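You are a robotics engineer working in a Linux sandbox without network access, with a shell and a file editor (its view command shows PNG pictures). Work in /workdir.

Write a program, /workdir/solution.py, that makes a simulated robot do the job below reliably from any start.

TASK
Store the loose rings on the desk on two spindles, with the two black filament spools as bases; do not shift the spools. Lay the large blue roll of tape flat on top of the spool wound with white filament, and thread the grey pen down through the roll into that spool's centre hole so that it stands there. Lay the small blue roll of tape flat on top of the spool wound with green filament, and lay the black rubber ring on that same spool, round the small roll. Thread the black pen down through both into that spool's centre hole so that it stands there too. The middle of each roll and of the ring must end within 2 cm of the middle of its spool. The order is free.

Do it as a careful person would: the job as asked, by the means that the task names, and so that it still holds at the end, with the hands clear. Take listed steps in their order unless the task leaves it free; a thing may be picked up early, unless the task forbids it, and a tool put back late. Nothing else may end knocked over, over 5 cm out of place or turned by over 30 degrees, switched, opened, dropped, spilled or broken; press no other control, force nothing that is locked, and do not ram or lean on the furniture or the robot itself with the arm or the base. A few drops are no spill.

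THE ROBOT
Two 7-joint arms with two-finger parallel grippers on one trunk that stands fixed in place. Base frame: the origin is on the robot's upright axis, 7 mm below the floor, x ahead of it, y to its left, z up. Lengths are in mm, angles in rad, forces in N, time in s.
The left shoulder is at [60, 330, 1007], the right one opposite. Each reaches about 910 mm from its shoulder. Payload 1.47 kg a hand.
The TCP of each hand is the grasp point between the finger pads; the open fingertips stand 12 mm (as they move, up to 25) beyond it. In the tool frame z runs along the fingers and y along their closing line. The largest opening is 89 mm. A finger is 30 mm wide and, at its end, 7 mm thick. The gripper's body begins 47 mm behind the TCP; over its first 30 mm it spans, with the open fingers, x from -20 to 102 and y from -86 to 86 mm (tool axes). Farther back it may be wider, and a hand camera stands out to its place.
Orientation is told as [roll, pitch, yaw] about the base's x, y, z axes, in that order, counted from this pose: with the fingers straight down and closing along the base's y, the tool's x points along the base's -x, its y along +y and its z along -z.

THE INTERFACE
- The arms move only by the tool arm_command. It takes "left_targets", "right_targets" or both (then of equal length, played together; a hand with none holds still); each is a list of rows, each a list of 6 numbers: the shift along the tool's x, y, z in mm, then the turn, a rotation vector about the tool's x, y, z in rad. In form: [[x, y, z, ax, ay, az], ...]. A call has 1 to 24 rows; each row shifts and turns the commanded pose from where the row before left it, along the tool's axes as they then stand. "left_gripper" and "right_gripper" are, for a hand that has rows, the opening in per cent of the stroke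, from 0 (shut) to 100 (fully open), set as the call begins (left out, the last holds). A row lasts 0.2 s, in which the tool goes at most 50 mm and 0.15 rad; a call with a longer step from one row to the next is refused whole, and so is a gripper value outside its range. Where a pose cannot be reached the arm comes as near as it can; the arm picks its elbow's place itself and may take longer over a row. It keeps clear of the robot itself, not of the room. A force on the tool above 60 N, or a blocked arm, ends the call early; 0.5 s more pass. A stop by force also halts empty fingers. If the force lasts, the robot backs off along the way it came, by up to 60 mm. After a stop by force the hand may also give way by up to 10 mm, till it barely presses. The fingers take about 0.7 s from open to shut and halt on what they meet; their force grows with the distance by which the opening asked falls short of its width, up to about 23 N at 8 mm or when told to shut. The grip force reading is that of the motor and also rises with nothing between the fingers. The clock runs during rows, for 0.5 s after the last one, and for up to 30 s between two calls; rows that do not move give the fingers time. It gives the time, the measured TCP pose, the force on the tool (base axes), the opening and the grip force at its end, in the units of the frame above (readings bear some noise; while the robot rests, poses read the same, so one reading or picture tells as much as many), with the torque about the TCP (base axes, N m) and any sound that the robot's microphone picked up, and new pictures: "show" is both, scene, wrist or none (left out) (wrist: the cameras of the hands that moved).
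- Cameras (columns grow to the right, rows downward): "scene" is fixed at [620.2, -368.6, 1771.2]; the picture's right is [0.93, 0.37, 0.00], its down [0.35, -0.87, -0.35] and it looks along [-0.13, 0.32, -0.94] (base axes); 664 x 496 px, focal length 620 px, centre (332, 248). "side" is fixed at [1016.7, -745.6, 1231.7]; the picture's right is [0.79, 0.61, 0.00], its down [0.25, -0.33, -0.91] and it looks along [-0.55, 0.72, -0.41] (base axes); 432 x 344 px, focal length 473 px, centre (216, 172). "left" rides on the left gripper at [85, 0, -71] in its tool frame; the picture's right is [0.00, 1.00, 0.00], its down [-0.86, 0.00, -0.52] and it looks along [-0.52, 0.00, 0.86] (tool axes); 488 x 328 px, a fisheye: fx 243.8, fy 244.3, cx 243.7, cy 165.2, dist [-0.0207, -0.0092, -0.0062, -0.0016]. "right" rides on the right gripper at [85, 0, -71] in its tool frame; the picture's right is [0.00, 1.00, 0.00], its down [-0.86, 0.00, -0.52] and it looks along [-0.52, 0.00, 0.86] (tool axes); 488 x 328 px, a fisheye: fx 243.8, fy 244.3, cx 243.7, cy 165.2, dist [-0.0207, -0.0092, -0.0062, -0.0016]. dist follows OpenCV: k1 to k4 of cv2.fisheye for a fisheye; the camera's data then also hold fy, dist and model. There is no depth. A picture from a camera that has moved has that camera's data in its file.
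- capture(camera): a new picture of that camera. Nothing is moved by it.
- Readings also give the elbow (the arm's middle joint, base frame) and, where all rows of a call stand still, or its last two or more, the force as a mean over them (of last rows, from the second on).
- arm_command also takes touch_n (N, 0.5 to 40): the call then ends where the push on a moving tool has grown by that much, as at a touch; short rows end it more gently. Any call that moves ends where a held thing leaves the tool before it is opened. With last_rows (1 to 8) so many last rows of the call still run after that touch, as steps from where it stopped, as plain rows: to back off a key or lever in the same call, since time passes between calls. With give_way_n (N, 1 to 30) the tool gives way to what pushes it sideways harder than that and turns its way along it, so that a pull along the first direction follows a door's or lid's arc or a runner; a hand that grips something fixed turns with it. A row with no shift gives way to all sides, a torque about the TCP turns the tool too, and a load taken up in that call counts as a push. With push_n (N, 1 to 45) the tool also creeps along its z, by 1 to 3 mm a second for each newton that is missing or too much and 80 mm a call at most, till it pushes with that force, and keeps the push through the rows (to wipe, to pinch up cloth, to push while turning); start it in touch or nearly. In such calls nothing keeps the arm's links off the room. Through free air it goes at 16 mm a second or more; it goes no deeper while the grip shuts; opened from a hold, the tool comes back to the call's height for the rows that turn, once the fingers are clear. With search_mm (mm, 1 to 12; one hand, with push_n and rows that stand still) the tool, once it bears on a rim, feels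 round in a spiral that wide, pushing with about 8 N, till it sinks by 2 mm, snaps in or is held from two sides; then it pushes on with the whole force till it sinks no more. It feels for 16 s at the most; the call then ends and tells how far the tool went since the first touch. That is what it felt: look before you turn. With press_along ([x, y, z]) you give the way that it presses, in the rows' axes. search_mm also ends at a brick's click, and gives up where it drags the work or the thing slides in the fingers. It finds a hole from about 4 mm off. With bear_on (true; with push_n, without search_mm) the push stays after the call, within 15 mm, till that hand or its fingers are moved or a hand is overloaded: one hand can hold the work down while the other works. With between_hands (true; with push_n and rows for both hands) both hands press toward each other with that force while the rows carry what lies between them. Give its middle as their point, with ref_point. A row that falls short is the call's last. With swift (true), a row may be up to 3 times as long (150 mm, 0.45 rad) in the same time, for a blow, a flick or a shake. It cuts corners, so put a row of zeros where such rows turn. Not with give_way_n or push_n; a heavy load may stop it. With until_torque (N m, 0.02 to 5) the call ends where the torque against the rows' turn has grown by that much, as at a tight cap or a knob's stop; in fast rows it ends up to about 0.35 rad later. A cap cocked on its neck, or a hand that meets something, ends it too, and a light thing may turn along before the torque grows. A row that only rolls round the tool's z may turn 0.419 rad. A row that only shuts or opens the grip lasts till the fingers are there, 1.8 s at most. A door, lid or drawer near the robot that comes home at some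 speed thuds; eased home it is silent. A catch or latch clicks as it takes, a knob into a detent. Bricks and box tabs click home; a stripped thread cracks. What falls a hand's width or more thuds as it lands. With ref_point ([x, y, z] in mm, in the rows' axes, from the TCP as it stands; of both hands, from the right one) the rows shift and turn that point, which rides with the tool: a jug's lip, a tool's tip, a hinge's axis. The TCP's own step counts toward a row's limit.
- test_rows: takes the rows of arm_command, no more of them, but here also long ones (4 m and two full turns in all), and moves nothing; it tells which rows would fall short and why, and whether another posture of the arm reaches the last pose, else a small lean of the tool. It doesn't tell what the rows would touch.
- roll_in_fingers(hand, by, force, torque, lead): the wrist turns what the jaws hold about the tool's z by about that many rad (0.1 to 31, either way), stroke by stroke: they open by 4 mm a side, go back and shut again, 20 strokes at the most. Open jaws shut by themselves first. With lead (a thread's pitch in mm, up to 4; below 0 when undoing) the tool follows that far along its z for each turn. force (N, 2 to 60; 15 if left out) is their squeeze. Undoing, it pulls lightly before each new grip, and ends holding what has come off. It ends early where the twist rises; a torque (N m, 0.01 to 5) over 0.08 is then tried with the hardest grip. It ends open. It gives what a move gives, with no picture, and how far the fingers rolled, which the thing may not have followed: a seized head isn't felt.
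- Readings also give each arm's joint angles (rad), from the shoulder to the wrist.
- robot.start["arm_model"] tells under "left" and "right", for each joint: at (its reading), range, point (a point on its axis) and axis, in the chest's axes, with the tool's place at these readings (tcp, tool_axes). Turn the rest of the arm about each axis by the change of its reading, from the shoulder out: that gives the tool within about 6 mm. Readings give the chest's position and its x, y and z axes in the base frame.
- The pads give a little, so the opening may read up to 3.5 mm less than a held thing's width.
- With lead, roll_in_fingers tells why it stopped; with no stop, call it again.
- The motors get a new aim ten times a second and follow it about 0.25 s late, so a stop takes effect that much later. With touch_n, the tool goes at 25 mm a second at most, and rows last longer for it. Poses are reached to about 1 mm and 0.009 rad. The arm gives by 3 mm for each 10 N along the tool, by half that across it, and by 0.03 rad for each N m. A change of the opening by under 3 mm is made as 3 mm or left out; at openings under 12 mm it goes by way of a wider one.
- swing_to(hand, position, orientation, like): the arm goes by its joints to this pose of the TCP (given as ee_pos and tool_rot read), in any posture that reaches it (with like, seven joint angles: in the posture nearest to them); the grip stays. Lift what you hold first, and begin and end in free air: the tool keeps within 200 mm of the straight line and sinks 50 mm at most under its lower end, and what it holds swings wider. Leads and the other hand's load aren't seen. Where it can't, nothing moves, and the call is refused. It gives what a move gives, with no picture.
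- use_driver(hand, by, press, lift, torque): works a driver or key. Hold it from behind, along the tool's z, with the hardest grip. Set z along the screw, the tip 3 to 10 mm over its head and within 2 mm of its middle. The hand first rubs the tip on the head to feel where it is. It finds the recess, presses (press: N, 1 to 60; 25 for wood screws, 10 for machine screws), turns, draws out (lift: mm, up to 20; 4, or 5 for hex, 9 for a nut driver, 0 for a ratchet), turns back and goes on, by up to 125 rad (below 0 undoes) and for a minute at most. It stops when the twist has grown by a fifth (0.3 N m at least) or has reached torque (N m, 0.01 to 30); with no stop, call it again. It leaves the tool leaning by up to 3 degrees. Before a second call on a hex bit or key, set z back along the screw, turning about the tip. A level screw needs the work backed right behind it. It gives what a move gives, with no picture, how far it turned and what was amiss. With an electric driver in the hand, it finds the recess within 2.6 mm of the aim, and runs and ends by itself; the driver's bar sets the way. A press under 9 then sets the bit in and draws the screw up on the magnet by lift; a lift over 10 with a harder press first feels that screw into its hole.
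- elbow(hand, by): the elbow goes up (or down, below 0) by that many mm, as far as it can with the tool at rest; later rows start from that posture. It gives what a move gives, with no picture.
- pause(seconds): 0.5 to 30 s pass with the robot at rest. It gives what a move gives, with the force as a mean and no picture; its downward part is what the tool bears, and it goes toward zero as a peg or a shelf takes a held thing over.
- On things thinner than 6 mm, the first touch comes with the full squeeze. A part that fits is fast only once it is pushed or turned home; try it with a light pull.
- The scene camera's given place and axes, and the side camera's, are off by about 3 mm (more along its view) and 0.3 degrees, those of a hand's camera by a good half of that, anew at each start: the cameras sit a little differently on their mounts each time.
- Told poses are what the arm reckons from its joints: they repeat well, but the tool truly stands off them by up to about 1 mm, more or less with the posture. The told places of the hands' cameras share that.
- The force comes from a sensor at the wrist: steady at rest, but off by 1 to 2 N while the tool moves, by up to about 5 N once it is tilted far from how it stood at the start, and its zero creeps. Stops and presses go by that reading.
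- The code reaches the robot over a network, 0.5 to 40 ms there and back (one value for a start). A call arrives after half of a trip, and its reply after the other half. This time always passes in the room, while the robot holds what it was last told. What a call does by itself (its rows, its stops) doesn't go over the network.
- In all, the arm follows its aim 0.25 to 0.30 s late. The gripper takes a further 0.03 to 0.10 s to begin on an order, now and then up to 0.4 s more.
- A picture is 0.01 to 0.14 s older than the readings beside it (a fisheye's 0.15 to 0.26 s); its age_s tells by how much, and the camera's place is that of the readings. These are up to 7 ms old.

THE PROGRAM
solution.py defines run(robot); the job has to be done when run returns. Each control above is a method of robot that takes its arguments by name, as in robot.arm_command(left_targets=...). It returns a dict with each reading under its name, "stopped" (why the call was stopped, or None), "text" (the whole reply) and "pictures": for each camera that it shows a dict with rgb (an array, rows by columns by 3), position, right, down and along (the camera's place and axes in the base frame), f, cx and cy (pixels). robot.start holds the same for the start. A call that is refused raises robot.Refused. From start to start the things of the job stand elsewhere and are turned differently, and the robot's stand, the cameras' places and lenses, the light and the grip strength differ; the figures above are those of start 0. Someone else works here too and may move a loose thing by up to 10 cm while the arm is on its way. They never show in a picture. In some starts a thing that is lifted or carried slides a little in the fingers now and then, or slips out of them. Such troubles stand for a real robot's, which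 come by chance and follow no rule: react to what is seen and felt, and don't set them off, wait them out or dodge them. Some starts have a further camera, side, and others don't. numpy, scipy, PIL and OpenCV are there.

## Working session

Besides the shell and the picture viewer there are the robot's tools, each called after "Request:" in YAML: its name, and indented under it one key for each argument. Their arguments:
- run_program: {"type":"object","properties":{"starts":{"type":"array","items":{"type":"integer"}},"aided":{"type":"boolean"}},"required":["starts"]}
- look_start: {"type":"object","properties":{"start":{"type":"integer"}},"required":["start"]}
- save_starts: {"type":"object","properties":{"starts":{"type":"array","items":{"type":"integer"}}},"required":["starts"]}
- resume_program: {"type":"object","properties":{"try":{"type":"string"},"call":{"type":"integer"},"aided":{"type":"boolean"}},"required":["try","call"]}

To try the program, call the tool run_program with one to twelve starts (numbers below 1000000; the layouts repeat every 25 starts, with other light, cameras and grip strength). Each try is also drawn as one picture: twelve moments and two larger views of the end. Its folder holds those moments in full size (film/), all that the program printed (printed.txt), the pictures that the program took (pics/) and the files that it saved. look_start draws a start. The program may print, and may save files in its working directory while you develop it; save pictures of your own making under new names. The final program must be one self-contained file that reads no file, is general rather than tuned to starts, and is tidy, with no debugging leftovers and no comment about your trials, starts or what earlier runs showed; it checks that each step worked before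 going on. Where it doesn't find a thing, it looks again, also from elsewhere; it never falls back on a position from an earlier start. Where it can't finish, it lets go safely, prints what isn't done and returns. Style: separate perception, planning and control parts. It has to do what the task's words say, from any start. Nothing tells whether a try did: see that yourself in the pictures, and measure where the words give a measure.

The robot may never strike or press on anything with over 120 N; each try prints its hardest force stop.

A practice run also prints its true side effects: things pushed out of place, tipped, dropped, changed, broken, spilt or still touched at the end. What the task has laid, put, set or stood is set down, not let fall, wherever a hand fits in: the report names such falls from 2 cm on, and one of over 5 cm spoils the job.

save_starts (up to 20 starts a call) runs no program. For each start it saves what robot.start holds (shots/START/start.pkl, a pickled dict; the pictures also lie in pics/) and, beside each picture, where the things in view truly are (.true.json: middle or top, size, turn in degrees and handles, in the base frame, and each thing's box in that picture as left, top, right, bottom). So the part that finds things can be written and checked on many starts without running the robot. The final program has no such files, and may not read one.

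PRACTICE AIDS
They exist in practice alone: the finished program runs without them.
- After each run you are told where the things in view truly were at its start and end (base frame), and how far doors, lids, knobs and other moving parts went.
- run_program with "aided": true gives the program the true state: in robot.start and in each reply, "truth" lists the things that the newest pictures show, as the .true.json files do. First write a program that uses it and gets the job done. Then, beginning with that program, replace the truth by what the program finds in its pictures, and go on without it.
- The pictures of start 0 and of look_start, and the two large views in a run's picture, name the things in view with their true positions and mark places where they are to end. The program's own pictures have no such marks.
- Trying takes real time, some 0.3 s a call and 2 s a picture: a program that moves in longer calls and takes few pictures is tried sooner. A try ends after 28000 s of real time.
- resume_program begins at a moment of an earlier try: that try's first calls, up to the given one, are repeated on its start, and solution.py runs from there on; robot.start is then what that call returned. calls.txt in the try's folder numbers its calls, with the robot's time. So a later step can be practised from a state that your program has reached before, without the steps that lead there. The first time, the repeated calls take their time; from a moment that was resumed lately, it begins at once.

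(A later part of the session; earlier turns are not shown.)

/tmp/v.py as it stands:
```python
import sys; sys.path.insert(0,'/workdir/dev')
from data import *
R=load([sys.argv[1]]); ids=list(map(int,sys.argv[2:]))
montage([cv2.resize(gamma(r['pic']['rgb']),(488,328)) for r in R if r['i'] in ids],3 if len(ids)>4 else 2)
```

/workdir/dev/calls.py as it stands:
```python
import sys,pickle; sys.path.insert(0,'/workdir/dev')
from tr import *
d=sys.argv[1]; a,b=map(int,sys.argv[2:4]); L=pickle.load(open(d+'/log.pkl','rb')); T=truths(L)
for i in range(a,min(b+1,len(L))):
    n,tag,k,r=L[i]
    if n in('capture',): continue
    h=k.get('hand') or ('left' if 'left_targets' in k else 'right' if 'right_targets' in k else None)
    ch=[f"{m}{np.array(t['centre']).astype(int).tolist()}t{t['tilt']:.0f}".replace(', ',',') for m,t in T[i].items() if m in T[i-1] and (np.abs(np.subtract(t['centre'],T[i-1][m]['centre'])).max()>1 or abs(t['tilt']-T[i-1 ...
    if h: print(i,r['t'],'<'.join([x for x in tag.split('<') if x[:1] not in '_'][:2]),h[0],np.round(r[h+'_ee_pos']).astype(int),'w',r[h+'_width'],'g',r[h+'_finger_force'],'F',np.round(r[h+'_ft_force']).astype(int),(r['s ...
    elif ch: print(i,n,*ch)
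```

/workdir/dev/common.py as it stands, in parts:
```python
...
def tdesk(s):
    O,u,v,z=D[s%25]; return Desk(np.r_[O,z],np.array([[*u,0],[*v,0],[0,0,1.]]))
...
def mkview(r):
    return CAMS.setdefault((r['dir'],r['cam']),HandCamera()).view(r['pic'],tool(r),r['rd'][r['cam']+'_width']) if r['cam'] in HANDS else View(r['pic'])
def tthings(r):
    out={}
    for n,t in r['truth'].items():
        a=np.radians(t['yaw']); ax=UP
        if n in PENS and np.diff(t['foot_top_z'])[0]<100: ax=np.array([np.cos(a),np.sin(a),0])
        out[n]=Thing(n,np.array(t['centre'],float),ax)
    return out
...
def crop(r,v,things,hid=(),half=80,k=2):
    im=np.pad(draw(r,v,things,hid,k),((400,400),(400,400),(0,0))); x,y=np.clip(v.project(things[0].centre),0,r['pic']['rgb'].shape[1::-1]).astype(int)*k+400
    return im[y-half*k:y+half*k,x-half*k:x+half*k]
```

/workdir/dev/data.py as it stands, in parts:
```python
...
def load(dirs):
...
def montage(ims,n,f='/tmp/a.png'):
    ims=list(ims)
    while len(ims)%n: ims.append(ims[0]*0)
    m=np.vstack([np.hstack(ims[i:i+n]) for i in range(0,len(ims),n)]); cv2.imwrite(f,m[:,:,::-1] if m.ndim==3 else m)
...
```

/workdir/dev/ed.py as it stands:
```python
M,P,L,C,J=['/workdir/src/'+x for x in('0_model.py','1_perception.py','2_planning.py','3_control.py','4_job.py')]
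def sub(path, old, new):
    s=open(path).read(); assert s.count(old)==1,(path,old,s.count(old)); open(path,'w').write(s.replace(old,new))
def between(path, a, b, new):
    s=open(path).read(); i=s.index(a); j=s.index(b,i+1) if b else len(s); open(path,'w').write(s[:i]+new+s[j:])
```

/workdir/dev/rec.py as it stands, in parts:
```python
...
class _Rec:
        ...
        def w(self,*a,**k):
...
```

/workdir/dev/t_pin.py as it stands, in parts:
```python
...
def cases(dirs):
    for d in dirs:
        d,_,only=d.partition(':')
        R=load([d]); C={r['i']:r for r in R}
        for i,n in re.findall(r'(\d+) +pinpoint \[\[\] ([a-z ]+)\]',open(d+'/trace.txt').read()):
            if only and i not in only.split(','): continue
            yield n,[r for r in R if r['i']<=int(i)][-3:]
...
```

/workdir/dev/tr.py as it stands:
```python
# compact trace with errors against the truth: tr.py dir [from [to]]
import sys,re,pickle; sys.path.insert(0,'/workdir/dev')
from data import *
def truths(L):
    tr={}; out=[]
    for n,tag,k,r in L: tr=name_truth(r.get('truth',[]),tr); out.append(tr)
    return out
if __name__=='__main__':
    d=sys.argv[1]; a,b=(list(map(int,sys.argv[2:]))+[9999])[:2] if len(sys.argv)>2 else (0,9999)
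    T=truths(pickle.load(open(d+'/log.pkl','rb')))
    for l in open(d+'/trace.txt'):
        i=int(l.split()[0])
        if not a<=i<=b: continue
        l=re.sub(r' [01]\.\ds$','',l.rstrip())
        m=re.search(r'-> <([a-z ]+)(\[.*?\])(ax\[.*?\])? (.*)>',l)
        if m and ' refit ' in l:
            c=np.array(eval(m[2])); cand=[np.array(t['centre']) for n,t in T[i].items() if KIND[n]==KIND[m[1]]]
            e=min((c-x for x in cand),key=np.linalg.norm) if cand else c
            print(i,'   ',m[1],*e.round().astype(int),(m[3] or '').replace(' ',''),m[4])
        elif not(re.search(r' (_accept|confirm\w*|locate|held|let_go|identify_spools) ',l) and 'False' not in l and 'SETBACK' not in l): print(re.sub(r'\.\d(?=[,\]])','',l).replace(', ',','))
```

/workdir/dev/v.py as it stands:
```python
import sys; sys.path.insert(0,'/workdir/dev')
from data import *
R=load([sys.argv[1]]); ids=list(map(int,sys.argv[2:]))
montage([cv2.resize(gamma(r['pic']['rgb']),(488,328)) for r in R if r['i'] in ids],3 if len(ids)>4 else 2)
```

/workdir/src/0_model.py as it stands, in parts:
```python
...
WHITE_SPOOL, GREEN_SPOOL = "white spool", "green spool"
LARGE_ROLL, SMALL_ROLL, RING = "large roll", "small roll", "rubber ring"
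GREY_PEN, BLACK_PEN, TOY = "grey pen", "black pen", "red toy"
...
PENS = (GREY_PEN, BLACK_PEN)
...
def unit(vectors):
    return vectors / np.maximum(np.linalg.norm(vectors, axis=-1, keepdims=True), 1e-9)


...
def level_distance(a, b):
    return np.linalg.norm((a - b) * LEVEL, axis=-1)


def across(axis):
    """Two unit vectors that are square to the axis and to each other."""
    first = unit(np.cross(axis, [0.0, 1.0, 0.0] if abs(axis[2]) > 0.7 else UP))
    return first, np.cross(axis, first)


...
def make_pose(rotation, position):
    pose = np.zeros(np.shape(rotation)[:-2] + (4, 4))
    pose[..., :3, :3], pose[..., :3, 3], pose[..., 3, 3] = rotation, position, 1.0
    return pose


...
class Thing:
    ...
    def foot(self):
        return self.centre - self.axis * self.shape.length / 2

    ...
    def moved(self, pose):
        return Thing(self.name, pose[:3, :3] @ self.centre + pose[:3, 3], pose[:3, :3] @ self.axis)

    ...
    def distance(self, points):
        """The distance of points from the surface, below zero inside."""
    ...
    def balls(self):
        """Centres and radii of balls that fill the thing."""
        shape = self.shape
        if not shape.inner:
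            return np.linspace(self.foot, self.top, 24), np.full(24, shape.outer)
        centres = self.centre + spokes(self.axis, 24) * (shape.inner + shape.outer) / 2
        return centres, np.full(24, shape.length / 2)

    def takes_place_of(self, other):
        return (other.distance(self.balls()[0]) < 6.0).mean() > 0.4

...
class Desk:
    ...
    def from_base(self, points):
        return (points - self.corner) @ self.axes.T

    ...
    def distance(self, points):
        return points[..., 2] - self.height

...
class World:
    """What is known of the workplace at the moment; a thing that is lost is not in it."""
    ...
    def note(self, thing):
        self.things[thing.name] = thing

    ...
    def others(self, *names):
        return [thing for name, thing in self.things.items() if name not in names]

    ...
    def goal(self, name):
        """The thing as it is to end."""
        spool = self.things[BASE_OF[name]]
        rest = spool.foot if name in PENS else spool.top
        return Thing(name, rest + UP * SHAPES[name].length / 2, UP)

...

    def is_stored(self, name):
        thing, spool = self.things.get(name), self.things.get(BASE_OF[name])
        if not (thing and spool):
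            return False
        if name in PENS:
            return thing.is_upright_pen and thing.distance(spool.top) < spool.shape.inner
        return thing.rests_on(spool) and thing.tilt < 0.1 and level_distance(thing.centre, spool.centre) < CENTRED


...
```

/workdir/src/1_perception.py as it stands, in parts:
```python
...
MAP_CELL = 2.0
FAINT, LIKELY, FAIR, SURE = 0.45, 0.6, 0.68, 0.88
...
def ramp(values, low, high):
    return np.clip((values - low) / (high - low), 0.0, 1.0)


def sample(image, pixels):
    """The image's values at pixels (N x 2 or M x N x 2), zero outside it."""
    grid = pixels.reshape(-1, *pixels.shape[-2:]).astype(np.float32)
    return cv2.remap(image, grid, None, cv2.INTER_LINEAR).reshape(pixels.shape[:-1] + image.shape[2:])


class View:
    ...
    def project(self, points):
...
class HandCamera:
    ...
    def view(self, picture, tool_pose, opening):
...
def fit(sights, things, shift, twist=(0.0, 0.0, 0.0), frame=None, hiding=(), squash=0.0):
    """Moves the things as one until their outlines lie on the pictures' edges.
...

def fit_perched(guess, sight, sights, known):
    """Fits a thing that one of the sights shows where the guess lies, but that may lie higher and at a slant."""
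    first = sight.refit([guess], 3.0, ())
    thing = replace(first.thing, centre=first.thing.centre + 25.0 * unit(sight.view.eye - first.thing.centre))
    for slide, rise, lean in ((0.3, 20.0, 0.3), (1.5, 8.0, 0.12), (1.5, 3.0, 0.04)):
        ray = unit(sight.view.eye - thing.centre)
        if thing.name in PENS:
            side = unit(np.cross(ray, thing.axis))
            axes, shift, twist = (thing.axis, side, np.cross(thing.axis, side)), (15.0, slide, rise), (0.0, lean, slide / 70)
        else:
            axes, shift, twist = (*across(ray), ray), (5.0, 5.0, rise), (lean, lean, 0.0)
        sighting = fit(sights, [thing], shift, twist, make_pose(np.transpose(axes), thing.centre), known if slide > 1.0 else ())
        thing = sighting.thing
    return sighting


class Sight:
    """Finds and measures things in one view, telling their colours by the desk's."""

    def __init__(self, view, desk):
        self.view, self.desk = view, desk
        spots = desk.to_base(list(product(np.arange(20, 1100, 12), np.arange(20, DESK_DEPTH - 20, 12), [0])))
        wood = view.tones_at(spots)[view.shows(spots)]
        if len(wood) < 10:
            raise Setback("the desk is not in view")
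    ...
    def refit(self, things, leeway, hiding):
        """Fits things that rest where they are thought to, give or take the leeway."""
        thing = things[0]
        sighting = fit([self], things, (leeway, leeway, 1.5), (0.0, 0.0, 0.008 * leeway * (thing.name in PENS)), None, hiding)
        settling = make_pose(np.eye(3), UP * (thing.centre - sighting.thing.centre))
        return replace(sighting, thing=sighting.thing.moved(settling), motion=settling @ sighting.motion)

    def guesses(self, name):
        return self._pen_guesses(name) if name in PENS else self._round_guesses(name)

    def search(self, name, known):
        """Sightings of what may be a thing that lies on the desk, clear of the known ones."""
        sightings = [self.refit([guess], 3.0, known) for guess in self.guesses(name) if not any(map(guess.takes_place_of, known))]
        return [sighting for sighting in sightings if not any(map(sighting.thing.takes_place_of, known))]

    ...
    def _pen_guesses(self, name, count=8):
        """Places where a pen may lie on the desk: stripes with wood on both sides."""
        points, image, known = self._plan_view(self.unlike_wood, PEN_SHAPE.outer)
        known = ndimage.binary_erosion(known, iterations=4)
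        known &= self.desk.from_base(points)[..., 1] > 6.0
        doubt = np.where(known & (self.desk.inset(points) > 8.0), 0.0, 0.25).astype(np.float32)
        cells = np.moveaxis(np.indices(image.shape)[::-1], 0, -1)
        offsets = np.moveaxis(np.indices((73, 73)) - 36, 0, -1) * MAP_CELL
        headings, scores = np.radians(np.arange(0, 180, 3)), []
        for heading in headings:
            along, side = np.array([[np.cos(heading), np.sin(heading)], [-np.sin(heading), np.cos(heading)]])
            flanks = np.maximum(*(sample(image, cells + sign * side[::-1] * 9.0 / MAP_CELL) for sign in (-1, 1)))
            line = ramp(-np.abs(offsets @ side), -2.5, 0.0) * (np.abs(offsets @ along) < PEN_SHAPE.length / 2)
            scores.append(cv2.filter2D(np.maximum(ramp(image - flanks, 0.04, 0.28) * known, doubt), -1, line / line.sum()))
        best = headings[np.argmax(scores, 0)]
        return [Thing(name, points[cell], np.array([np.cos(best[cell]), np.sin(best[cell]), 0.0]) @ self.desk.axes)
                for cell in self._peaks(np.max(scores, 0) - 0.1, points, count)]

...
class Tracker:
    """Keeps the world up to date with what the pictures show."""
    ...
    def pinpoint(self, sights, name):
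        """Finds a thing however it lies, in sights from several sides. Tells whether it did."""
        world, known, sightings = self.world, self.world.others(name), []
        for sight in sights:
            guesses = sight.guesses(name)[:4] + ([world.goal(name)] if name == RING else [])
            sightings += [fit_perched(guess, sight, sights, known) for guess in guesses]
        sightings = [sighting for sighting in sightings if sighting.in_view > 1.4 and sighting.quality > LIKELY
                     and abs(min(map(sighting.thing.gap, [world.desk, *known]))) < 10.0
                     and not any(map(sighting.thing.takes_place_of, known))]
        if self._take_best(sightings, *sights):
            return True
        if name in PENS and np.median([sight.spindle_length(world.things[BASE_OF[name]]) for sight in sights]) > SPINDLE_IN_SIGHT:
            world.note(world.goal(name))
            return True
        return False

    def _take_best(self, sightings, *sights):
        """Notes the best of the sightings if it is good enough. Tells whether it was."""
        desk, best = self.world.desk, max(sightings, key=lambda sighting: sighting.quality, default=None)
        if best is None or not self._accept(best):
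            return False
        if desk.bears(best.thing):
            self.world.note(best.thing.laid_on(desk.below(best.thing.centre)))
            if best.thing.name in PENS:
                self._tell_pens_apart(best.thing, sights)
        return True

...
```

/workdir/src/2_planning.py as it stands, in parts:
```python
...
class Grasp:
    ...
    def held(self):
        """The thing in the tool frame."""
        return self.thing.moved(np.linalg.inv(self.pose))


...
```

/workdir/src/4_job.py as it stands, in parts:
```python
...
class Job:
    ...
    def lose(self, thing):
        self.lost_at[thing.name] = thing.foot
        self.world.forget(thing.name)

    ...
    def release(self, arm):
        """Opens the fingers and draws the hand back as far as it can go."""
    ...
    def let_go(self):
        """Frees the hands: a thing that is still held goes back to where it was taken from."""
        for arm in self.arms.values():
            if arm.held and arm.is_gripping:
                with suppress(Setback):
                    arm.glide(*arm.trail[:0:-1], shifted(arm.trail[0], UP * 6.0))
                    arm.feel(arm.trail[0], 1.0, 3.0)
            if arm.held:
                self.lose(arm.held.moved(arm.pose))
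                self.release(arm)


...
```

```bash
cd /workdir && cat > /tmp/e5.py <<'E'
exec(open('/workdir/dev/ed.py').read())
between(P,"def fit_perched(","class Sight:",'''def fit_perched(guess, sight, sights, known):
    """Fits a thing that one of the sights shows where the guess lies, but that may lie higher and at a slant."""
    thing = sight.refit([guess], 3.0, ()).thing
    thing = replace(thing, centre=thing.centre + 35.0 * unit(sight.view.eye - thing.centre))
    for slide, rise, lean, hiding in ((0.3, 28.0, 0.35, ()), (1.5, 9.0, 0.15, ()), (1.5, 3.0, 0.04, known)):
        ray = unit(sight.view.eye - thing.centre)
        if thing.name in PENS:
            side = unit(np.cross(ray, thing.axis))
            axes, shift, twist = (thing.axis, side, np.cross(thing.axis, side)), (3.0 if hiding else 25.0, slide, rise), (0.0, lean, slide / 70)
        else:
            axes, shift, twist = (*across(ray), ray), (5.0, 5.0, rise), (lean, lean, 0.0)
        sighting = fit(sights, [thing], shift, twist, make_pose(np.transpose(axes), thing.centre), hiding)
        thing = sighting.thing
    return sighting


''')
between(P,"        if self._take_best(sightings, *sights):","    def _take_best",'''        return self._take_best(sightings, *sights)

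''')
sub(P,'''            flanks = np.maximum(*(sample(image, cells + sign * side[::-1] * 9.0 / MAP_CELL) for sign in (-1, 1)))
''','''            flanks = [sample(image, cells + sign * side[::-1] * 9.0 / MAP_CELL) for sign in (-1, 1)]
            contrast = np.maximum(image - np.maximum(*flanks), (np.minimum(*flanks) - image) * drab)
''')
sub(P,"ramp(image - flanks, 0.04","ramp(contrast, 0.04")
sub(P,'''        known = ndimage.binary_erosion(known, iterations=4)
''','''        drab = sample(self.drab, self.view.project(points))
        known = ndimage.binary_erosion(known, iterations=4)
''')
sub(P,"stripes with wood on both sides.","stripes that stand out from both their sides.")
E
python3 /tmp/e5.py; cat >> dev/t_pin.py <<'E'
E
python3 - <<'E'
s=open('/workdir/dev/t_pin.py').read()
s=s.replace("""        R=load([d]); C""","""        if d=='old':
            g=[]
            for r in pickle.load(open('/tmp/perch.pkl','rb')):
                if r['cam']!='scene': g.append(r); continue
                n={(27,154):RING,(30,70):BLACK_PEN,(30,137):RING,(31,70):BLACK_PEN,(31,121):RING,(33,113):BLACK_PEN,(33,145):LARGE_ROLL,(35,42):GREY_PEN,(35,74):BLACK_PEN}.get((r['s'],r['i']))
                if n: yield n,g[-3:]
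            continue
        R=load([d]); C""")
open('/workdir/dev/t_pin.py','w').write(s)
E
(OMP_NUM_THREADS=1 python3 dev/t_pin.py old runs/024_start5[35] > /tmp/o1 &  OMP_NUM_THREADS=1 python3 dev/t_pin.py runs/024_start5[0124] >/tmp/o2; wait); cat /tmp/o1 /tmp/o2
```

```text
27 152 rubber ring h40 [-13.  93.] [ 1. -0.  1.] 0.85/1/v3.4 0.85/1/v3.4 0.85/1/v3.4 0.85/1/v3.4
30 68 black pen h29 [25. 34.] False 
30 135 rubber ring h41 [-24. 107.] [-1.  0. -1.] 0.66/1/v3.3 0.66/1/v3.3 0.66/2/v3.3
31 67 black pen h30 [23. 36.] False 
31 119 rubber ring h42 [-25. 110.] [ 1. -1.  2.] 0.84/2/v3.1 0.84/2/v3.1 0.84/2/v3.1
33 111 black pen h34 [-2. 70.] [-4.  3. -5.] 0.92/7/v2.7 0.92/7/v2.7 0.92/7/v2.7 0.92/7/v2.7 0.92/7/v2.7
33 143 large roll h52 [40. 65.] [-0.  1. -2.] 1.00/2/v3.9 1.00/2/v3.9
35 40 grey pen h44 [40. 49.] [ 0. -0.  3.] 0.88/3/v3.0 0.88/3/v3.0 0.88/3/v3.0
35 72 black pen h44 [40. 49.] [1. 1. 2.] 0.69/3/v3.0 0.69/2/v3.0 0.69/3/v3.0
53 43 small roll h10 [ 0. 19.] [ 0.  1. -0.] 1.00/1/v4.3 1.00/1/v4.3 1.00/1/v4.3
53 177 black pen h5 [-2. 11.] [-0.  1. -0.] 0.98/4/v3.0 0.98/4/v3.0 0.96/6/v3.0
53 279 grey pen h5 [0. 9.] [-0.  0. -0.] 0.91/2/v3.0 0.91/2/v3.0 0.91/2/v3.0
55 135 black pen h4 [0. 9.] [-0.  0.  1.] 0.99/2/v3.0 0.99/2/v3.0 0.99/2/v3.0
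55 234 grey pen h4 [-2. 11.] [-0.  1.  1.] 0.95/1/v3.0 0.95/1/v3.0 0.95/1/v3.0 0.79/106/v2.8
55 273 grey pen h4 [-2. 11.] [-1. -0.  1.] 0.94/1/v3.0 0.94/1/v3.0 0.94/1/v3.0
50 58 small roll h9 [ 0. 19.] [0. 0. 0.] 0.99/3/v4.3 0.99/3/v4.3 0.99/3/v4.3
50 123 rubber ring h31 [-12.  73.] [ 0. -0. -1.] 0.95/1/v3.4 0.95/1/v3.4 0.95/1/v3.4
50 223 black pen h39 [-2. 81.] [-1.  0. -2.] 0.82/2/v3.0 0.82/2/v3.0 0.82/2/v3.0 0.82/2/v3.0 0.82/2/v3.0
50 291 grey pen h69 [65. 74.] [-1.  1.  1.] 0.80/1/v3.0 0.80/1/v3.0 0.80/1/v3.0
51 46 small roll h49 [40. 59.] [ 1. -1.  0.] 0.98/1/v4.3 0.98/1/v4.3 0.98/1/v4.2 0.89/9/v4.3
51 166 black pen h64 [58. 69.] [-0. -1.  1.] 0.79/1/v3.0 0.79/1/v3.0 0.79/1/v3.0 0.79/1/v3.0 0.79/1/v3.0
51 239 black pen h64 [58. 69.] False 
51 248 black pen h64 [58. 69.] [1. 1. 2.] 0.77/3/v3.0 0.77/3/v3.0 0.77/4/v3.0 0.76/3/v3.0 0.76/3/v3.0
51 290 grey pen h4 [-3. 11.] [1. 0. 1.] 0.95/1/v3.0 0.95/1/v3.0 0.95/1/v3.0
52 77 rubber ring h43 [-25. 110.] False 
52 86 rubber ring h43 [-25. 110.] False 
52 95 rubber ring h43 [-25. 110.] False 
52 104 rubber ring h43 [-25. 110.] [ 1. -2. -2.] 0.74/3/v2.2 0.74/3/v2.2 0.74/3/v2.2
52 202 black pen h5 [-2. 11.] [-1.  1. -0.] 0.98/1/v3.0 0.98/1/v3.0 0.98/1/v3.0
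52 273 grey pen h70 [65. 74.] [0. 0. 0.] 0.85/1/v3.0 0.85/1/v3.0 0.85/1/v3.0 0.85/1/v3.0 0.85/1/v3.0
54 101 large roll h37 [-12.  85.] [-0. -1. -1.] 0.89/2/v4.2 0.89/1/v4.2 0.89/2/v4.2
54 198 grey pen h70 [65. 74.] False 
54 240 grey pen h70 [65. 74.] [-1.  0. -0.] 0.88/1/v2.7 0.88/1/v2.7 0.88/1/v2.7 0.88/1/v2.7 0.88/1/v2.7
54 281 grey pen h70 [65. 74.] [-1. -1. -0.] 0.86/1/v3.0 0.86/1/v3.0 0.86/1/v3.0 0.86/1/v3.0 0.86/1/v3.0
```

```bash
cd /workdir && cat > /tmp/t.py <<'E'
import sys; sys.path.insert(0,'/workdir/dev')
from t_pin import *
for n,g in cases(['old','runs/024_start54:198','runs/024_start52:77','runs/024_start55:234']):
    r=g[-1]
    if (r['s'],r['i']) not in((30,68),(31,67),(54,198),(52,77),(55,234)): continue
    T=tthings(r); d=tdesk(r['s']); d.corner[2]=T[WHITE_SPOOL].foot[2]; S=[Sight(mkview(x),d) for x in g]; known=[t for m,t in T.items() if m!=n]
    print(r['s'],n)
    for s in S:
        o=[]
        for gs in s.guesses(n):
            f=s.refit([gs],3.,()); e=np.linalg.norm(np.cross(unit(gs.centre-s.view.eye),T[n].centre-s.view.eye)); p=fit_perched(gs,s,S,known)
            o.append('%.0f:%.2f>%.2f/%.0f'%(e,f.quality,p.quality,np.linalg.norm(p.thing.centre-T[n].centre)))
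        print('  ',*o)
E
OMP_NUM_THREADS=1 python3 /tmp/t.py
```

```text
30 black pen
   21:0.82>0.90/1 74:0.74>0.90/1 63:0.75>0.90/1 75:0.47>0.49/43 75:0.46>0.32/111 84:0.18>0.34/69 90:0.14>0.47/64 73:0.25>0.42/76
   10:0.92>0.91/1 59:0.30>0.31/69 55:0.27>0.14/82 64:0.44>0.31/45 65:0.34>0.28/62 40:0.30>0.28/44 56:0.55>0.91/1 75:0.39>0.91/1
   11:0.84>0.91/1 84:0.25>0.55/85 88:0.16>0.14/96 67:0.19>0.41/67 87:0.40>0.20/99 41:0.60>0.90/1 66:0.29>0.45/47 68:0.21>0.27/87
31 black pen
   4:0.81>0.87/2 19:0.72>0.87/2 29:0.50>0.75/40 65:0.32>0.47/100 81:0.25>0.53/108 61:0.35>0.53/56 79:0.30>0.27/82 76:0.36>0.32/107
   12:0.84>0.87/2 70:0.41>0.27/68 57:0.49>0.87/2 72:0.49>0.55/124 41:0.29>0.44/60 71:0.23>0.38/133 186:0.41>0.28/177 77:0.35>0.87/2
   17:0.73>0.87/2 68:0.31>0.32/69 90:0.25>0.32/132 93:0.27>0.25/89 56:0.19>0.37/76 62:0.36>0.58/22 211:0.33>0.59/298 228:0.18>0.00/437
54 grey pen
   20:0.84>0.95/1 5:0.79>0.95/1 10:0.86>0.95/1 130:0.48>0.45/196 138:0.46>0.79/164 106:0.40>0.46/143 79:0.51>0.95/1
   39:0.74>0.95/1 2:0.78>0.95/1 84:0.34>0.80/134 38:0.44>0.53/114 76:0.74>0.95/1 101:0.40>0.80/133 109:0.54>0.50/147 27:0.62>0.77/56
   31:0.74>0.95/1 128:0.45>0.57/146 78:0.76>0.95/1 127:0.45>0.76/135 103:0.31>0.59/135 56:0.34>0.00/116 121:0.30>0.73/158 102:0.27>0.00/232
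52 rubber ring
   41:0.53>0.65/33 20:0.46>0.57/21
   187:0.49>0.00/263 181:0.54>0.00/263 26:0.47>0.57/21 235:0.63>0.00/565
   39:0.54>0.76/40 21:0.49>0.57/21
55 grey pen
   1:0.93>0.95/1 114:0.41>0.30/144 127:0.47>0.00/169 148:0.55>0.75/228 148:0.31>0.50/211 161:0.39>0.67/250 150:0.26>0.13/199 143:0.37>0.16/170
   2:0.93>0.95/1 182:0.74>0.87/231 117:0.76>0.79/106 95:0.74>0.85/259 168:0.51>0.70/375 149:0.48>0.32/145 187:0.53>0.76/169 209:0.21>0.22/228
   1:0.95>0.95/1 112:0.38>0.00/173 127:0.47>0.51/144 148:0.56>0.76/217 161:0.38>0.67/250 148:0.34>0.52/227 143:0.40>0.12/196 104:0.20>0.35/140
```

```bash
cd /workdir && cat > /tmp/e6.py <<'E'
exec(open('/workdir/dev/ed.py').read())
sub(M,'''    def takes_place_of(self, other):
        return (other.distance(self.balls()[0]) < 6.0).mean() > 0.4''','''    def takes_place_of(self, others, within=6.0):
        return any((other.distance(self.balls()[0]) < within).mean() > 0.4 for other in others)''')
sub(P,"not any(map(guess.takes_place_of, known))","not guess.takes_place_of(known)")
sub(P,"if not any(map(sighting.thing.takes_place_of, known))]","if not sighting.thing.takes_place_of(known)]")
sub(P,"and not any(map(sighting.thing.takes_place_of, known))]","and not sighting.thing.takes_place_of(known, 1.5)]")
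sub(P,"(5.0, 5.0, rise), (lean","(rise / 3, rise / 3, rise), (lean")
E
python3 /tmp/e6.py; cat > /tmp/t.py <<'E'
import sys; sys.path.insert(0,'/workdir/dev')
from t_pin import *
ims=[]
for n,g in cases(sys.argv[2:]):
    r=g[-1]; T=tthings(r); d=tdesk(r['s']); d.corner[2]=T[WHITE_SPOOL].foot[2]
    S=[Sight(mkview(x),d) for x in g]; w=World(d,{m:t for m,t in T.items() if m!=n}); K=Tracker(w); got=[]
    K._take_best=lambda ss,*a:got.extend(ss)
    K.pinpoint(S,n); got.sort(key=lambda s:-s.quality)
    good=[s for s in got if np.linalg.norm(s.thing.centre-T[n].centre)<10]; bad=[s for s in got if all(s is not x for x in good)]
    print(r['s'],r['i'],n,len(good),good and '%.2f'%good[0].quality,[(round(s.quality,2),round(s.in_view,1),d.from_base(s.thing.centre).round().tolist(),round(np.linalg.norm(s.thing.centre-T[n].centre))) for s in bad[:2]])
    if bad: ims+=[crop(x,y.view,[bad[0].thing],w.others(n),60,2) for x,y in zip(g,S)]
if ims: montage(ims[:24],6,sys.argv[1])
E
(OMP_NUM_THREADS=1 python3 /tmp/t.py /tmp/a.png old runs/024_start5[35] > /tmp/o1 &  OMP_NUM_THREADS=1 python3 /tmp/t.py /tmp/b.png runs/024_start5[0124] >/tmp/o2; wait); cat /tmp/o1 /tmp/o2 | sed 's/np.float[0-9]*//g'
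```

```text
27 152 rubber ring 4 0.85 []
30 68 black pen 5 0.91 []
30 135 rubber ring 4 0.66 []
31 67 black pen 5 0.87 []
31 119 rubber ring 6 0.84 []
33 111 black pen 6 0.92 []
33 143 large roll 2 1.00 []
35 40 grey pen 3 0.88 []
35 72 black pen 3 0.69 []
53 43 small roll 3 1.00 []
53 177 black pen 3 0.98 []
53 279 grey pen 3 0.91 []
55 135 black pen 3 0.99 [((0.98), 2.0, [95.0, 453.0, 10.0], 269), ((0.98), 2.0, [94.0, 453.0, 9.0], 270)]
55 234 grey pen 3 0.95 [((0.79), 2.8, [304.0, 274.0, 69.0], 106)]
55 273 grey pen 3 0.94 []
50 58 small roll 3 0.99 []
50 123 rubber ring 3 0.95 []
50 223 black pen 5 0.82 []
50 291 grey pen 3 0.80 []
51 46 small roll 5 0.98 []
51 166 black pen 7 0.79 []
51 239 black pen 0 [] []
51 248 black pen 5 0.77 [((0.63), 2.0, [416.0, 406.0, 48.0], 30)]
51 290 grey pen 3 0.95 []
52 77 rubber ring 1 0.80 []
52 86 rubber ring 0 [] []
52 95 rubber ring 0 [] []
52 104 rubber ring 4 0.74 []
52 202 black pen 3 0.98 []
52 273 grey pen 6 0.85 []
54 101 large roll 3 0.89 []
54 198 grey pen 7 0.95 []
54 240 grey pen 7 0.88 []
54 281 grey pen 5 0.86 []
```

View /tmp/a.png

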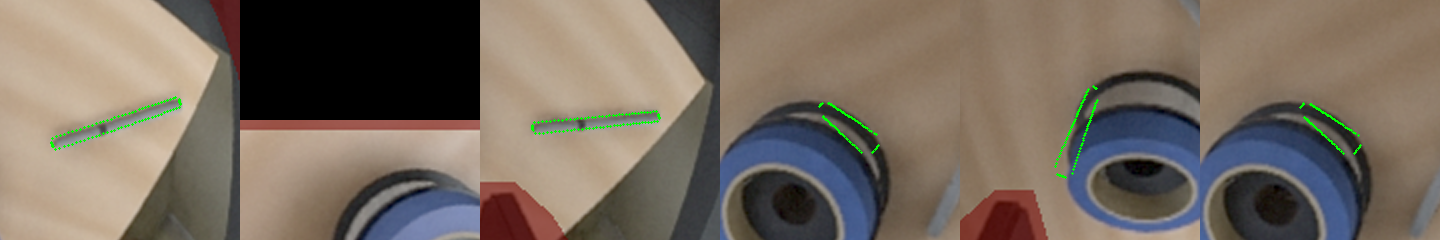

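```bash
cd /workdir && cat > /tmp/e7.py <<'E'
exec(open('/workdir/dev/ed.py').read())
sub(M,'''    def is_stored(self, name):''','''    def could_have_fallen_so(self, thing):
        """Whether a thing rests on something without being inside it, and is not merely its twin."""
        others = self.others(thing.name)
        twins = [other for other in others if other.shape == thing.shape]
        return (abs(min(map(thing.gap, [self.desk, *others]))) < 10.0 and not thing.is_upright_pen
                and not thing.takes_place_of(others, 1.5) and not thing.takes_place_of(twins))

    def is_stored(self, name):''')
between(P,"        world, known, sightings = self.world","    def _take_best",'''        world, known = self.world, self.world.others(name)
        on_spool = [world.goal(name)] if name == RING else []
        sightings = (fit_perched(guess, sight, sights, known)
                     for sight in sights for guess in sight.guesses(name)[:4] + on_spool)
        return self._take_best([sighting for sighting in sightings if sighting.in_view > 1.4 and sighting.quality > LIKELY
                                and world.could_have_fallen_so(sighting.thing)], *sights)

''')
sub(J,'''                self.lose(arm.held.moved(arm.pose))
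                self.release(arm)''','''                thing, goal = arm.held.moved(arm.pose), self.world.goal(arm.held.name)
                if level_distance(thing.foot, goal.foot) < 10.0:
                    self.world.note(goal)
                else:
                    self.lose(thing)
                self.release(arm)''')
sub(J,'''        """Frees the hands: a thing that is still held goes back to where it was taken from."""''','''        """Frees the hands. What is still held goes back; what fell over its goal is looked for there first."""''')
E
python3 /tmp/e7.py; python3 dev/tr.py runs/024_start53 177 240 | grep -v "^[0-9]* *\(white\|green\) spool\|small roll\|large roll\|rubber ring" | cut -c1-200; echo;  python3 dev/tr.py runs/024_start53 240 275 | grep -v "^[0-9]* *\(white\|green\|grey\|black\) \|small roll\|large roll\|rubber ring" | cut -c1-200; echo; python3 dev/tr.py runs/024_start54 375 425 | grep -v "^[0-9]* *\(white\|green\) spool\|small roll\|large roll\|rubber ring" | cut -c1-200
```

```text
177     black pen -1 3 0 ax[-0.83,0.56,0.0] v1.00 e0.96 c1.00
177     black pen 0 2 0 ax[-0.52,-0.85,0.0] v1.00 e0.93 c0.99
177     black pen -53 176 0 ax[-0.36,-0.93,0.0] v0.45 e0.62 c0.63
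177     black pen -43 43 0 ax[0.69,-0.72,0.0] v1.00 e0.54 c0.68
177     black pen -2 1 0 ax[-0.84,0.54,0.0] v1.00 e0.97 c0.96
177     black pen -30 -190 0 ax[-0.99,0.14,0.0] v1.00 e0.29 c0.99
177     black pen -6 -201 0 ax[0.36,-0.93,0.0] v1.00 e0.27 c0.99
177     black pen -28 167 0 ax[-0.98,-0.18,0.0] v0.77 e0.47 c0.47
177     black pen -2 0 0 ax[-0.85,0.53,0.0] v1.00 e0.94 c0.98
177     black pen 75 -299 0 ax[0.7,-0.71,0.0] v1.00 e0.69 c0.83
177     black pen 67 178 0 ax[-0.79,0.61,0.0] v1.00 e0.47 c0.19
177     black pen 32 195 0 ax[-0.78,0.62,0.0] v1.00 e0.46 c0.49
177   pinpoint [[] black pen] -> True 6.7s
177  look_for [black pen] -> True 6.9s
177 survey [] -> None 8.5s
177   relay [black pen[596,-88,741]ax[-0.84,0.55,0] black pen[586,-199,807]] -> [G(right cost4.8 lean-15 o28 [579,-77,766]) black pen[539,-87,741]ax[-1,0,0]]
177  next_move [black pen] -> [G(right cost4.8 lean-15 o28 [579,-77,766]) black pen[539,-87,741]ax[-1,0,0]] 2.0s
181     black pen 0 1 0 ax[-0.84,0.55,0.0] v1.00 e0.97 c1.00
181   adjusted [G(right cost4.8 lean-15 o28 [579,-77,766]) black pen[539,-87,741]ax[-1,0,0]] -> G(right cost4.8 lean-15 o28 [579,-78,766])
184     black pen -2 1 0 ax[-0.84,0.54,0.0] v0.90 e0.94 c1.00
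186    set_desk_height [737.49] -> None
187   descend [G(right cost4.8 lean-15 o28 [579,-78,766])] -> True
189     black pen -1 1 0 ax[-0.84,0.55,0.0] v1.00 e0.85 c0.98
191  pick_up [G(right cost4.8 lean-15 o28 [579,-77,766]) black pen[539,-87,741]ax[-1,0,0]] -> True
194  seat [black pen[26,-0,17]ax[-0.97,-0,0.26]] -> black pen[26,-0,17]ax[-0.97,-0,0.26]
198   lower [] -> True
202     black pen 0 0 0 ax[-1.0,-0.01,0.0] v1.00 e0.96 c1.00
202  put_down [black pen[539,-87,741]ax[-1,0,0]] -> None
202 store [black pen] -> None 2.6s
202  next_move [black pen] -> [G(left cost1.3 lean45 o28 [491,-86,766]) black pen[586,-199,807]]
207     black pen -1 -2 0 ax[-1.0,-0.03,0.0] v1.00 e0.97 c1.00
207   adjusted [G(left cost1.3 lean45 o28 [491,-86,766]) black pen[586,-199,807]] -> G(left cost1.3 lean45 o28 [491,-89,766])
210     black pen -1 -2 0 ax[-1.0,-0.02,0.0] v1.00 e0.95 c1.00
212    set_desk_height [737.48] -> None
213   descend [G(left cost1.3 lean45 o28 [491,-89,766])] -> True
215     black pen -1 -1 0 ax[-1.0,-0.01,0.0] v1.00 e0.90 c0.99
217  pick_up [G(left cost1.3 lean45 o28 [491,-86,766]) black pen[586,-199,807]] -> True
221  seat [black pen[17,0,51]ax[-0.71,-0,-0.71]] -> black pen[17,0,51]ax[-0.71,-0,-0.71]
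229   lower [] -> True
233    spindle_length [green spool[586,-199,757]] -> 27.73
233  put_down [black pen[586,-199,807]] -> None
233 store [black pen] -> None
238     grey pen 0 0 0 ax[-0.53,-0.85,0.0] v1.00 e0.91 c1.00
238   adjusted [G(left cost0.9 lean45 o28 [354,-61,766]) grey pen[452,59,807]] -> G(left cost0.9 lean45 o28 [349,-53,766])

243    set_desk_height [737.48] -> None
244   descend [G(left cost0.9 lean45 o28 [349,-53,766])] -> True
248  pick_up [G(left cost0.9 lean45 o28 [354,-61,766]) grey pen[452,59,807]] -> True
253  seat [grey pen[17,-0,51]ax[-0.71,-0,-0.71]] -> grey pen[17,-0,51]ax[-0.71,-0,-0.71]
256 store [grey pen] -> SETBACK the left arm did not get through: it fell short
267   spindle_length [green spool[586,-199,757]] -> 29.62

375   spindle_length [green spool[673,-133,758]] -> 22.19
375 survey [] -> None
375  next_move [grey pen] -> [G(left cost6.7 lean1 o28 [613,-53,853]) grey pen[594,-16,808]]
380     grey pen -6 1 10 ax[0.88,-0.32,0.36] v1.00 e0.88 c0.98
380   adjusted [G(left cost6.7 lean1 o28 [613,-53,853]) grey pen[594,-16,808]] -> G(left cost6.7 lean1 o28 [610,-45,853])
383     grey pen -6 2 10 ax[0.88,-0.32,0.36] v1.00 e0.87 c0.99
385   descend [G(left cost6.7 lean1 o28 [610,-45,853])] -> True
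387     grey pen -10 4 10 ax[0.88,-0.32,0.36] v0.88 e0.84 c1.00
390  pick_up [G(left cost6.7 lean1 o28 [613,-53,853]) grey pen[594,-16,808]] -> False
390  next_move [grey pen] -> [G(right cost5.7 lean66 o28 [512,-9,814]) grey pen[594,-16,808]]
395     grey pen -12 4 10 ax[0.87,-0.34,0.36] v1.00 e0.70 c1.00
395   adjusted [G(right cost5.7 lean66 o28 [512,-9,814]) grey pen[594,-16,808]] -> G(right cost5.7 lean66 o28 [511,-8,814])
398     grey pen -9 3 10 ax[0.87,-0.33,0.36] v1.00 e0.68 c0.95
400   descend [G(right cost5.7 lean66 o28 [511,-8,814])] -> True
402     grey pen -7 3 10 ax[0.87,-0.33,0.36] v1.00 e0.62 c0.86
404  pick_up [G(right cost5.7 lean66 o28 [512,-9,814]) grey pen[594,-16,808]] -> True
409  seat [grey pen[28,0,54]ax[-0.71,-0,-0.71]] -> grey pen[17,-0,59]ax[-0.55,-0,-0.83]
409  seat [grey pen[28,0,54]ax[-0.71,-0,-0.71]] -> grey pen[17,-0,59]ax[-0.55,-0,-0.83]
418   lower [] -> True
422    spindle_length [white spool[594,-16,758]] -> -15.28
422   confirm [grey pen] -> False
422  put_down [grey pen[594,-16,808]] -> SETBACK the grey pen is not seen where it was set down
422 store [grey pen] -> SETBACK the grey pen is not seen where it was set down 2.4s
```

```bash
cd /workdir && cat > dev/moves.py <<'E'
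# when things truly moved
import sys; sys.path.insert(0,'/workdir/dev')
from tr import *
L=pickle.load(open(sys.argv[1]+'/log.pkl','rb')); T=truths(L); a=int(sys.argv[2]) if len(sys.argv)>2 else 1
for i in range(a,len(L)):
    for n,t in T[i].items():
        if n in T[i-1] and np.linalg.norm(np.subtract(t['centre'],T[i-1][n]['centre']))>2.5 and (len(sys.argv)<4 or sys.argv[3] in n): print(i,L[i][1].split('<')[2:4],n,T[i-1][n]['centre'],'->',t['centre'])
E
python3 dev/moves.py runs/024_start53 225; python3 dev/calls.py runs/024_start53 249 264 | cut -c1-250;  python3 dev/calls.py runs/024_start53 296 310 | cut -c1-250
```

```text
227 ['feel', 'lower'] black pen [585.0, -200.0, 886.0] -> [586.0, -200.0, 814.0]
228 ['feel', 'lower'] black pen [586.0, -200.0, 814.0] -> [586.0, -200.0, 811.0]
229 ['feel', 'lower'] black pen [586.0, -200.0, 811.0] -> [586.0, -200.0, 807.0]
230 ['release', 'put_down'] black pen [586.0, -200.0, 807.0] -> [590.0, -197.0, 807.0]
231 ['glide', 'release'] small roll [586.0, -200.0, 787.0] -> [577.0, -204.0, 787.0]
231 ['glide', 'release'] black pen [590.0, -197.0, 807.0] -> [565.0, -210.0, 798.0]
249 ['glide', 'carry'] grey pen [375.0, -11.0, 742.0] -> [376.0, -12.0, 752.0]
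250 ['glide', 'carry'] grey pen [376.0, -12.0, 752.0] -> [407.0, 49.0, 821.0]
251 ['glide', 'carry'] grey pen [407.0, 49.0, 821.0] -> [413.0, 47.0, 821.0]
254 ['glide', 'carry'] grey pen [413.0, 47.0, 821.0] -> [412.0, 47.0, 826.0]
255 ['glide', 'carry'] grey pen [412.0, 47.0, 826.0] -> [454.0, 61.0, 807.0]
257 ['glide', 'let_go'] grey pen [455.0, 59.0, 807.0] -> [360.0, 57.0, 771.0]
258 ['release', 'let_go'] grey pen [360.0, 57.0, 771.0] -> [345.0, 75.0, 742.0]
293 ['glide', 'carry'] grey pen [345.0, 76.0, 742.0] -> [345.0, 75.0, 752.0]
294 ['glide', 'carry'] grey pen [345.0, 75.0, 752.0] -> [433.0, 81.0, 822.0]
295 ['glide', 'carry'] grey pen [433.0, 81.0, 822.0] -> [439.0, 74.0, 822.0]
298 ['glide', 'carry'] grey pen [438.0, 75.0, 822.0] -> [438.0, 75.0, 892.0]
299 ['glide', 'carry'] grey pen [438.0, 75.0, 892.0] -> [586.0, 24.0, 892.0]
303 ['feel', 'lower'] grey pen [586.0, 23.0, 892.0] -> [586.0, 23.0, 821.0]
304 ['feel', 'lower'] grey pen [586.0, 23.0, 821.0] -> [586.0, 23.0, 812.0]
305 ['feel', 'lower'] grey pen [586.0, 23.0, 812.0] -> [586.0, 23.0, 807.0]
308 ['put_down', 'store'] grey pen [585.0, 24.0, 807.0] -> [588.0, 24.0, 807.0]
249 339.3 glide<carry l [349 -54 777] w 10.4 g 18.9 F [0 0 0]  grey pen[376,-12,752]t0
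250 344.9 glide<carry l [397  27 871] w 10.4 g 18.4 F [0 0 0]  grey pen[407,49,821]t89
251 345.9 glide<carry l [405  24 871] w 10.4 g 17.8 F [0 0 0]  grey pen[413,47,821]t90
254 348.1 glide<carry l [404  24 876] w 10.4 g 17.8 F [0 1 0]  grey pen[412,47,826]t90
255 350.1 glide<carry l [445  36 876] w 9.1 g 24.8 F [0 0 0]  grey pen[454,61,807]t89
256 351.2 glide<run l [447  33 875] w 9.1 g 24.9 F [-1  1 22]  grey pen[455,59,807]t90
257 356.6 glide<let_go l [316  14 814] w 9.9 g 25.0 F [0 0 0]  grey pen[360,57,771]t80
258 357.8 set_opening<release l [316  14 814] w 25.6 g 0.1 F [0 0 0]  grey pen[345,75,742]t180
259 360.4 glide<release l [291 -35 914] w 25.6 g 0.1 F [0 1 0] 
260 362.6 swing<travel l [ 323  356 1077] w 25.6 g 0.1 F [0 0 0] 
262 365.0 swing<travel l [623  88 986] w 25.6 g 0.0 F [ 0 -1  0] 
298 419.4 glide<carry l [417  62 942] w 10.4 g 18.5 F [-1  0  0]  grey pen[438,75,892]t89
299 421.5 glide<carry l [565  11 941] w 10.4 g 18.8 F [-1  0  0]  grey pen[586,24,892]t89
302 423.9 glide<lower l [565  11 942] w 10.4 g 18.7 F [-1  0  0] 
303 429.3 feel<lower l [565  11 870] w 10.4 g 18.2 F [-1  0  0]  grey pen[586,23,821]t89
304 430.4 feel<lower l [565  11 861] w 10.4 g 18.9 F [0 0 0]  grey pen[586,23,812]t89
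305 432.5 feel<lower l [565  10 857] w 10.4 g 18.7 F [0 0 0] row 8 : the force on the tool changed by as grey pen[586,23,807]t89
306 433.9 set_opening<release l [565  10 857] w 26.4 g 0.1 F [0 0 0]  grey pen[585,25,807]t90
307 436.4 glide<release l [513 -20 952] w 26.4 g 0.1 F [-1  0  0] 
308 pause grey pen[588,24,807]t91
310 439.9 swing<travel l [ 324  357 1077] w 26.4 g 0.1 F [0 0 0] 
```

```bash
cd /workdir && python3 dev/calls.py runs/024_start53 222 236 | cut -c1-250; cat dev/penlog.py | head -30; python3 dev/v.py runs/024_start53 225 233 267
```

```text
222 303.4 glide<carry l [670 -62 935] w 10.4 g 18.8 F [ 0 -2  0]  black pen[669,-86,885]t90
223 305.5 glide<carry l [ 586 -176  935] w 10.4 g 18.6 F [ 0 -2  0]  black pen[585,-200,886]t90
226 308.0 glide<lower l [ 586 -176  935] w 10.4 g 18.9 F [ 0 -2  0] 
227 313.3 feel<lower l [ 586 -176  864] w 10.4 g 19.1 F [ 0 -2  0]  black pen[586,-200,814]t90
228 314.1 feel<lower l [ 586 -176  861] w 10.4 g 18.4 F [-1 -2  0]  black pen[586,-200,811]t90
229 316.1 feel<lower l [ 586 -176  857] w 10.4 g 18.8 F [ 0 -3  1] row 7 : the force on the tool changed by as black pen[586,-200,807]t90
230 317.3 set_opening<release l [ 586 -176  857] w 26.4 g 0.0 F [-1 -2  0]  black pen[590,-197,807]t88
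231 319.9 glide<release l [ 586 -115  952] w 26.4 g 0.0 F [ 0 -2  0]  small roll[577,-204,787]t0 black pen[565,-210,798]t106
234 322.7 swing<travel l [384 -22 976] w 26.4 g 0.1 F [ 0 -1  0] 
235 324.2 swing<travel l [ 324 -113  862] w 26.4 g 0.0 F [0 0 0] 
236 325.2 set_opening<pick_up l [ 323 -112  861] w 26.4 g 0.1 F [0 0 0] 
import pickle,sys,numpy as np,glob
from scipy.spatial.transform import Rotation as R
FD=np.diag([-1.,1,-1])
kind={'rubber ring':'ball stand','small roll':'insulating tape','large roll':'masking tape','grey pen':'pen','black pen':'pen'}
for d in sorted(glob.glob('runs/00[56]_*')):
    L=pickle.load(open(d+'/log.pkl','rb'))
    for i,(n,tag,k,r) in enumerate(L):
        if tag.startswith('gripped'):
            h=k['camera']; out=[]
            if L[i-1][3][h+'_width']<1: continue
            for j in range(i-1,min(i+4,len(L))):
                rr=L[j][3]
                if 't' in rr:
                    M=R.from_euler('xyz',rr[h+'_tool_rot']).as_matrix()@FD; p=np.array(rr[h+'_ee_pos'])
                    c=[t for t in rr['truth'] if t['name']==kind[tag[8:]]]
                    if not c: continue
                    t=min(c,key=lambda t:np.linalg.norm(t['centre']-p))
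                    out.append(f"w{rr[h+'_width']} {(M.T@(t['centre']-p)).round().astype(int).tolist()} t{t['tilt']}")
            print(d[5:],tag[8:],' | '.join(out))
```

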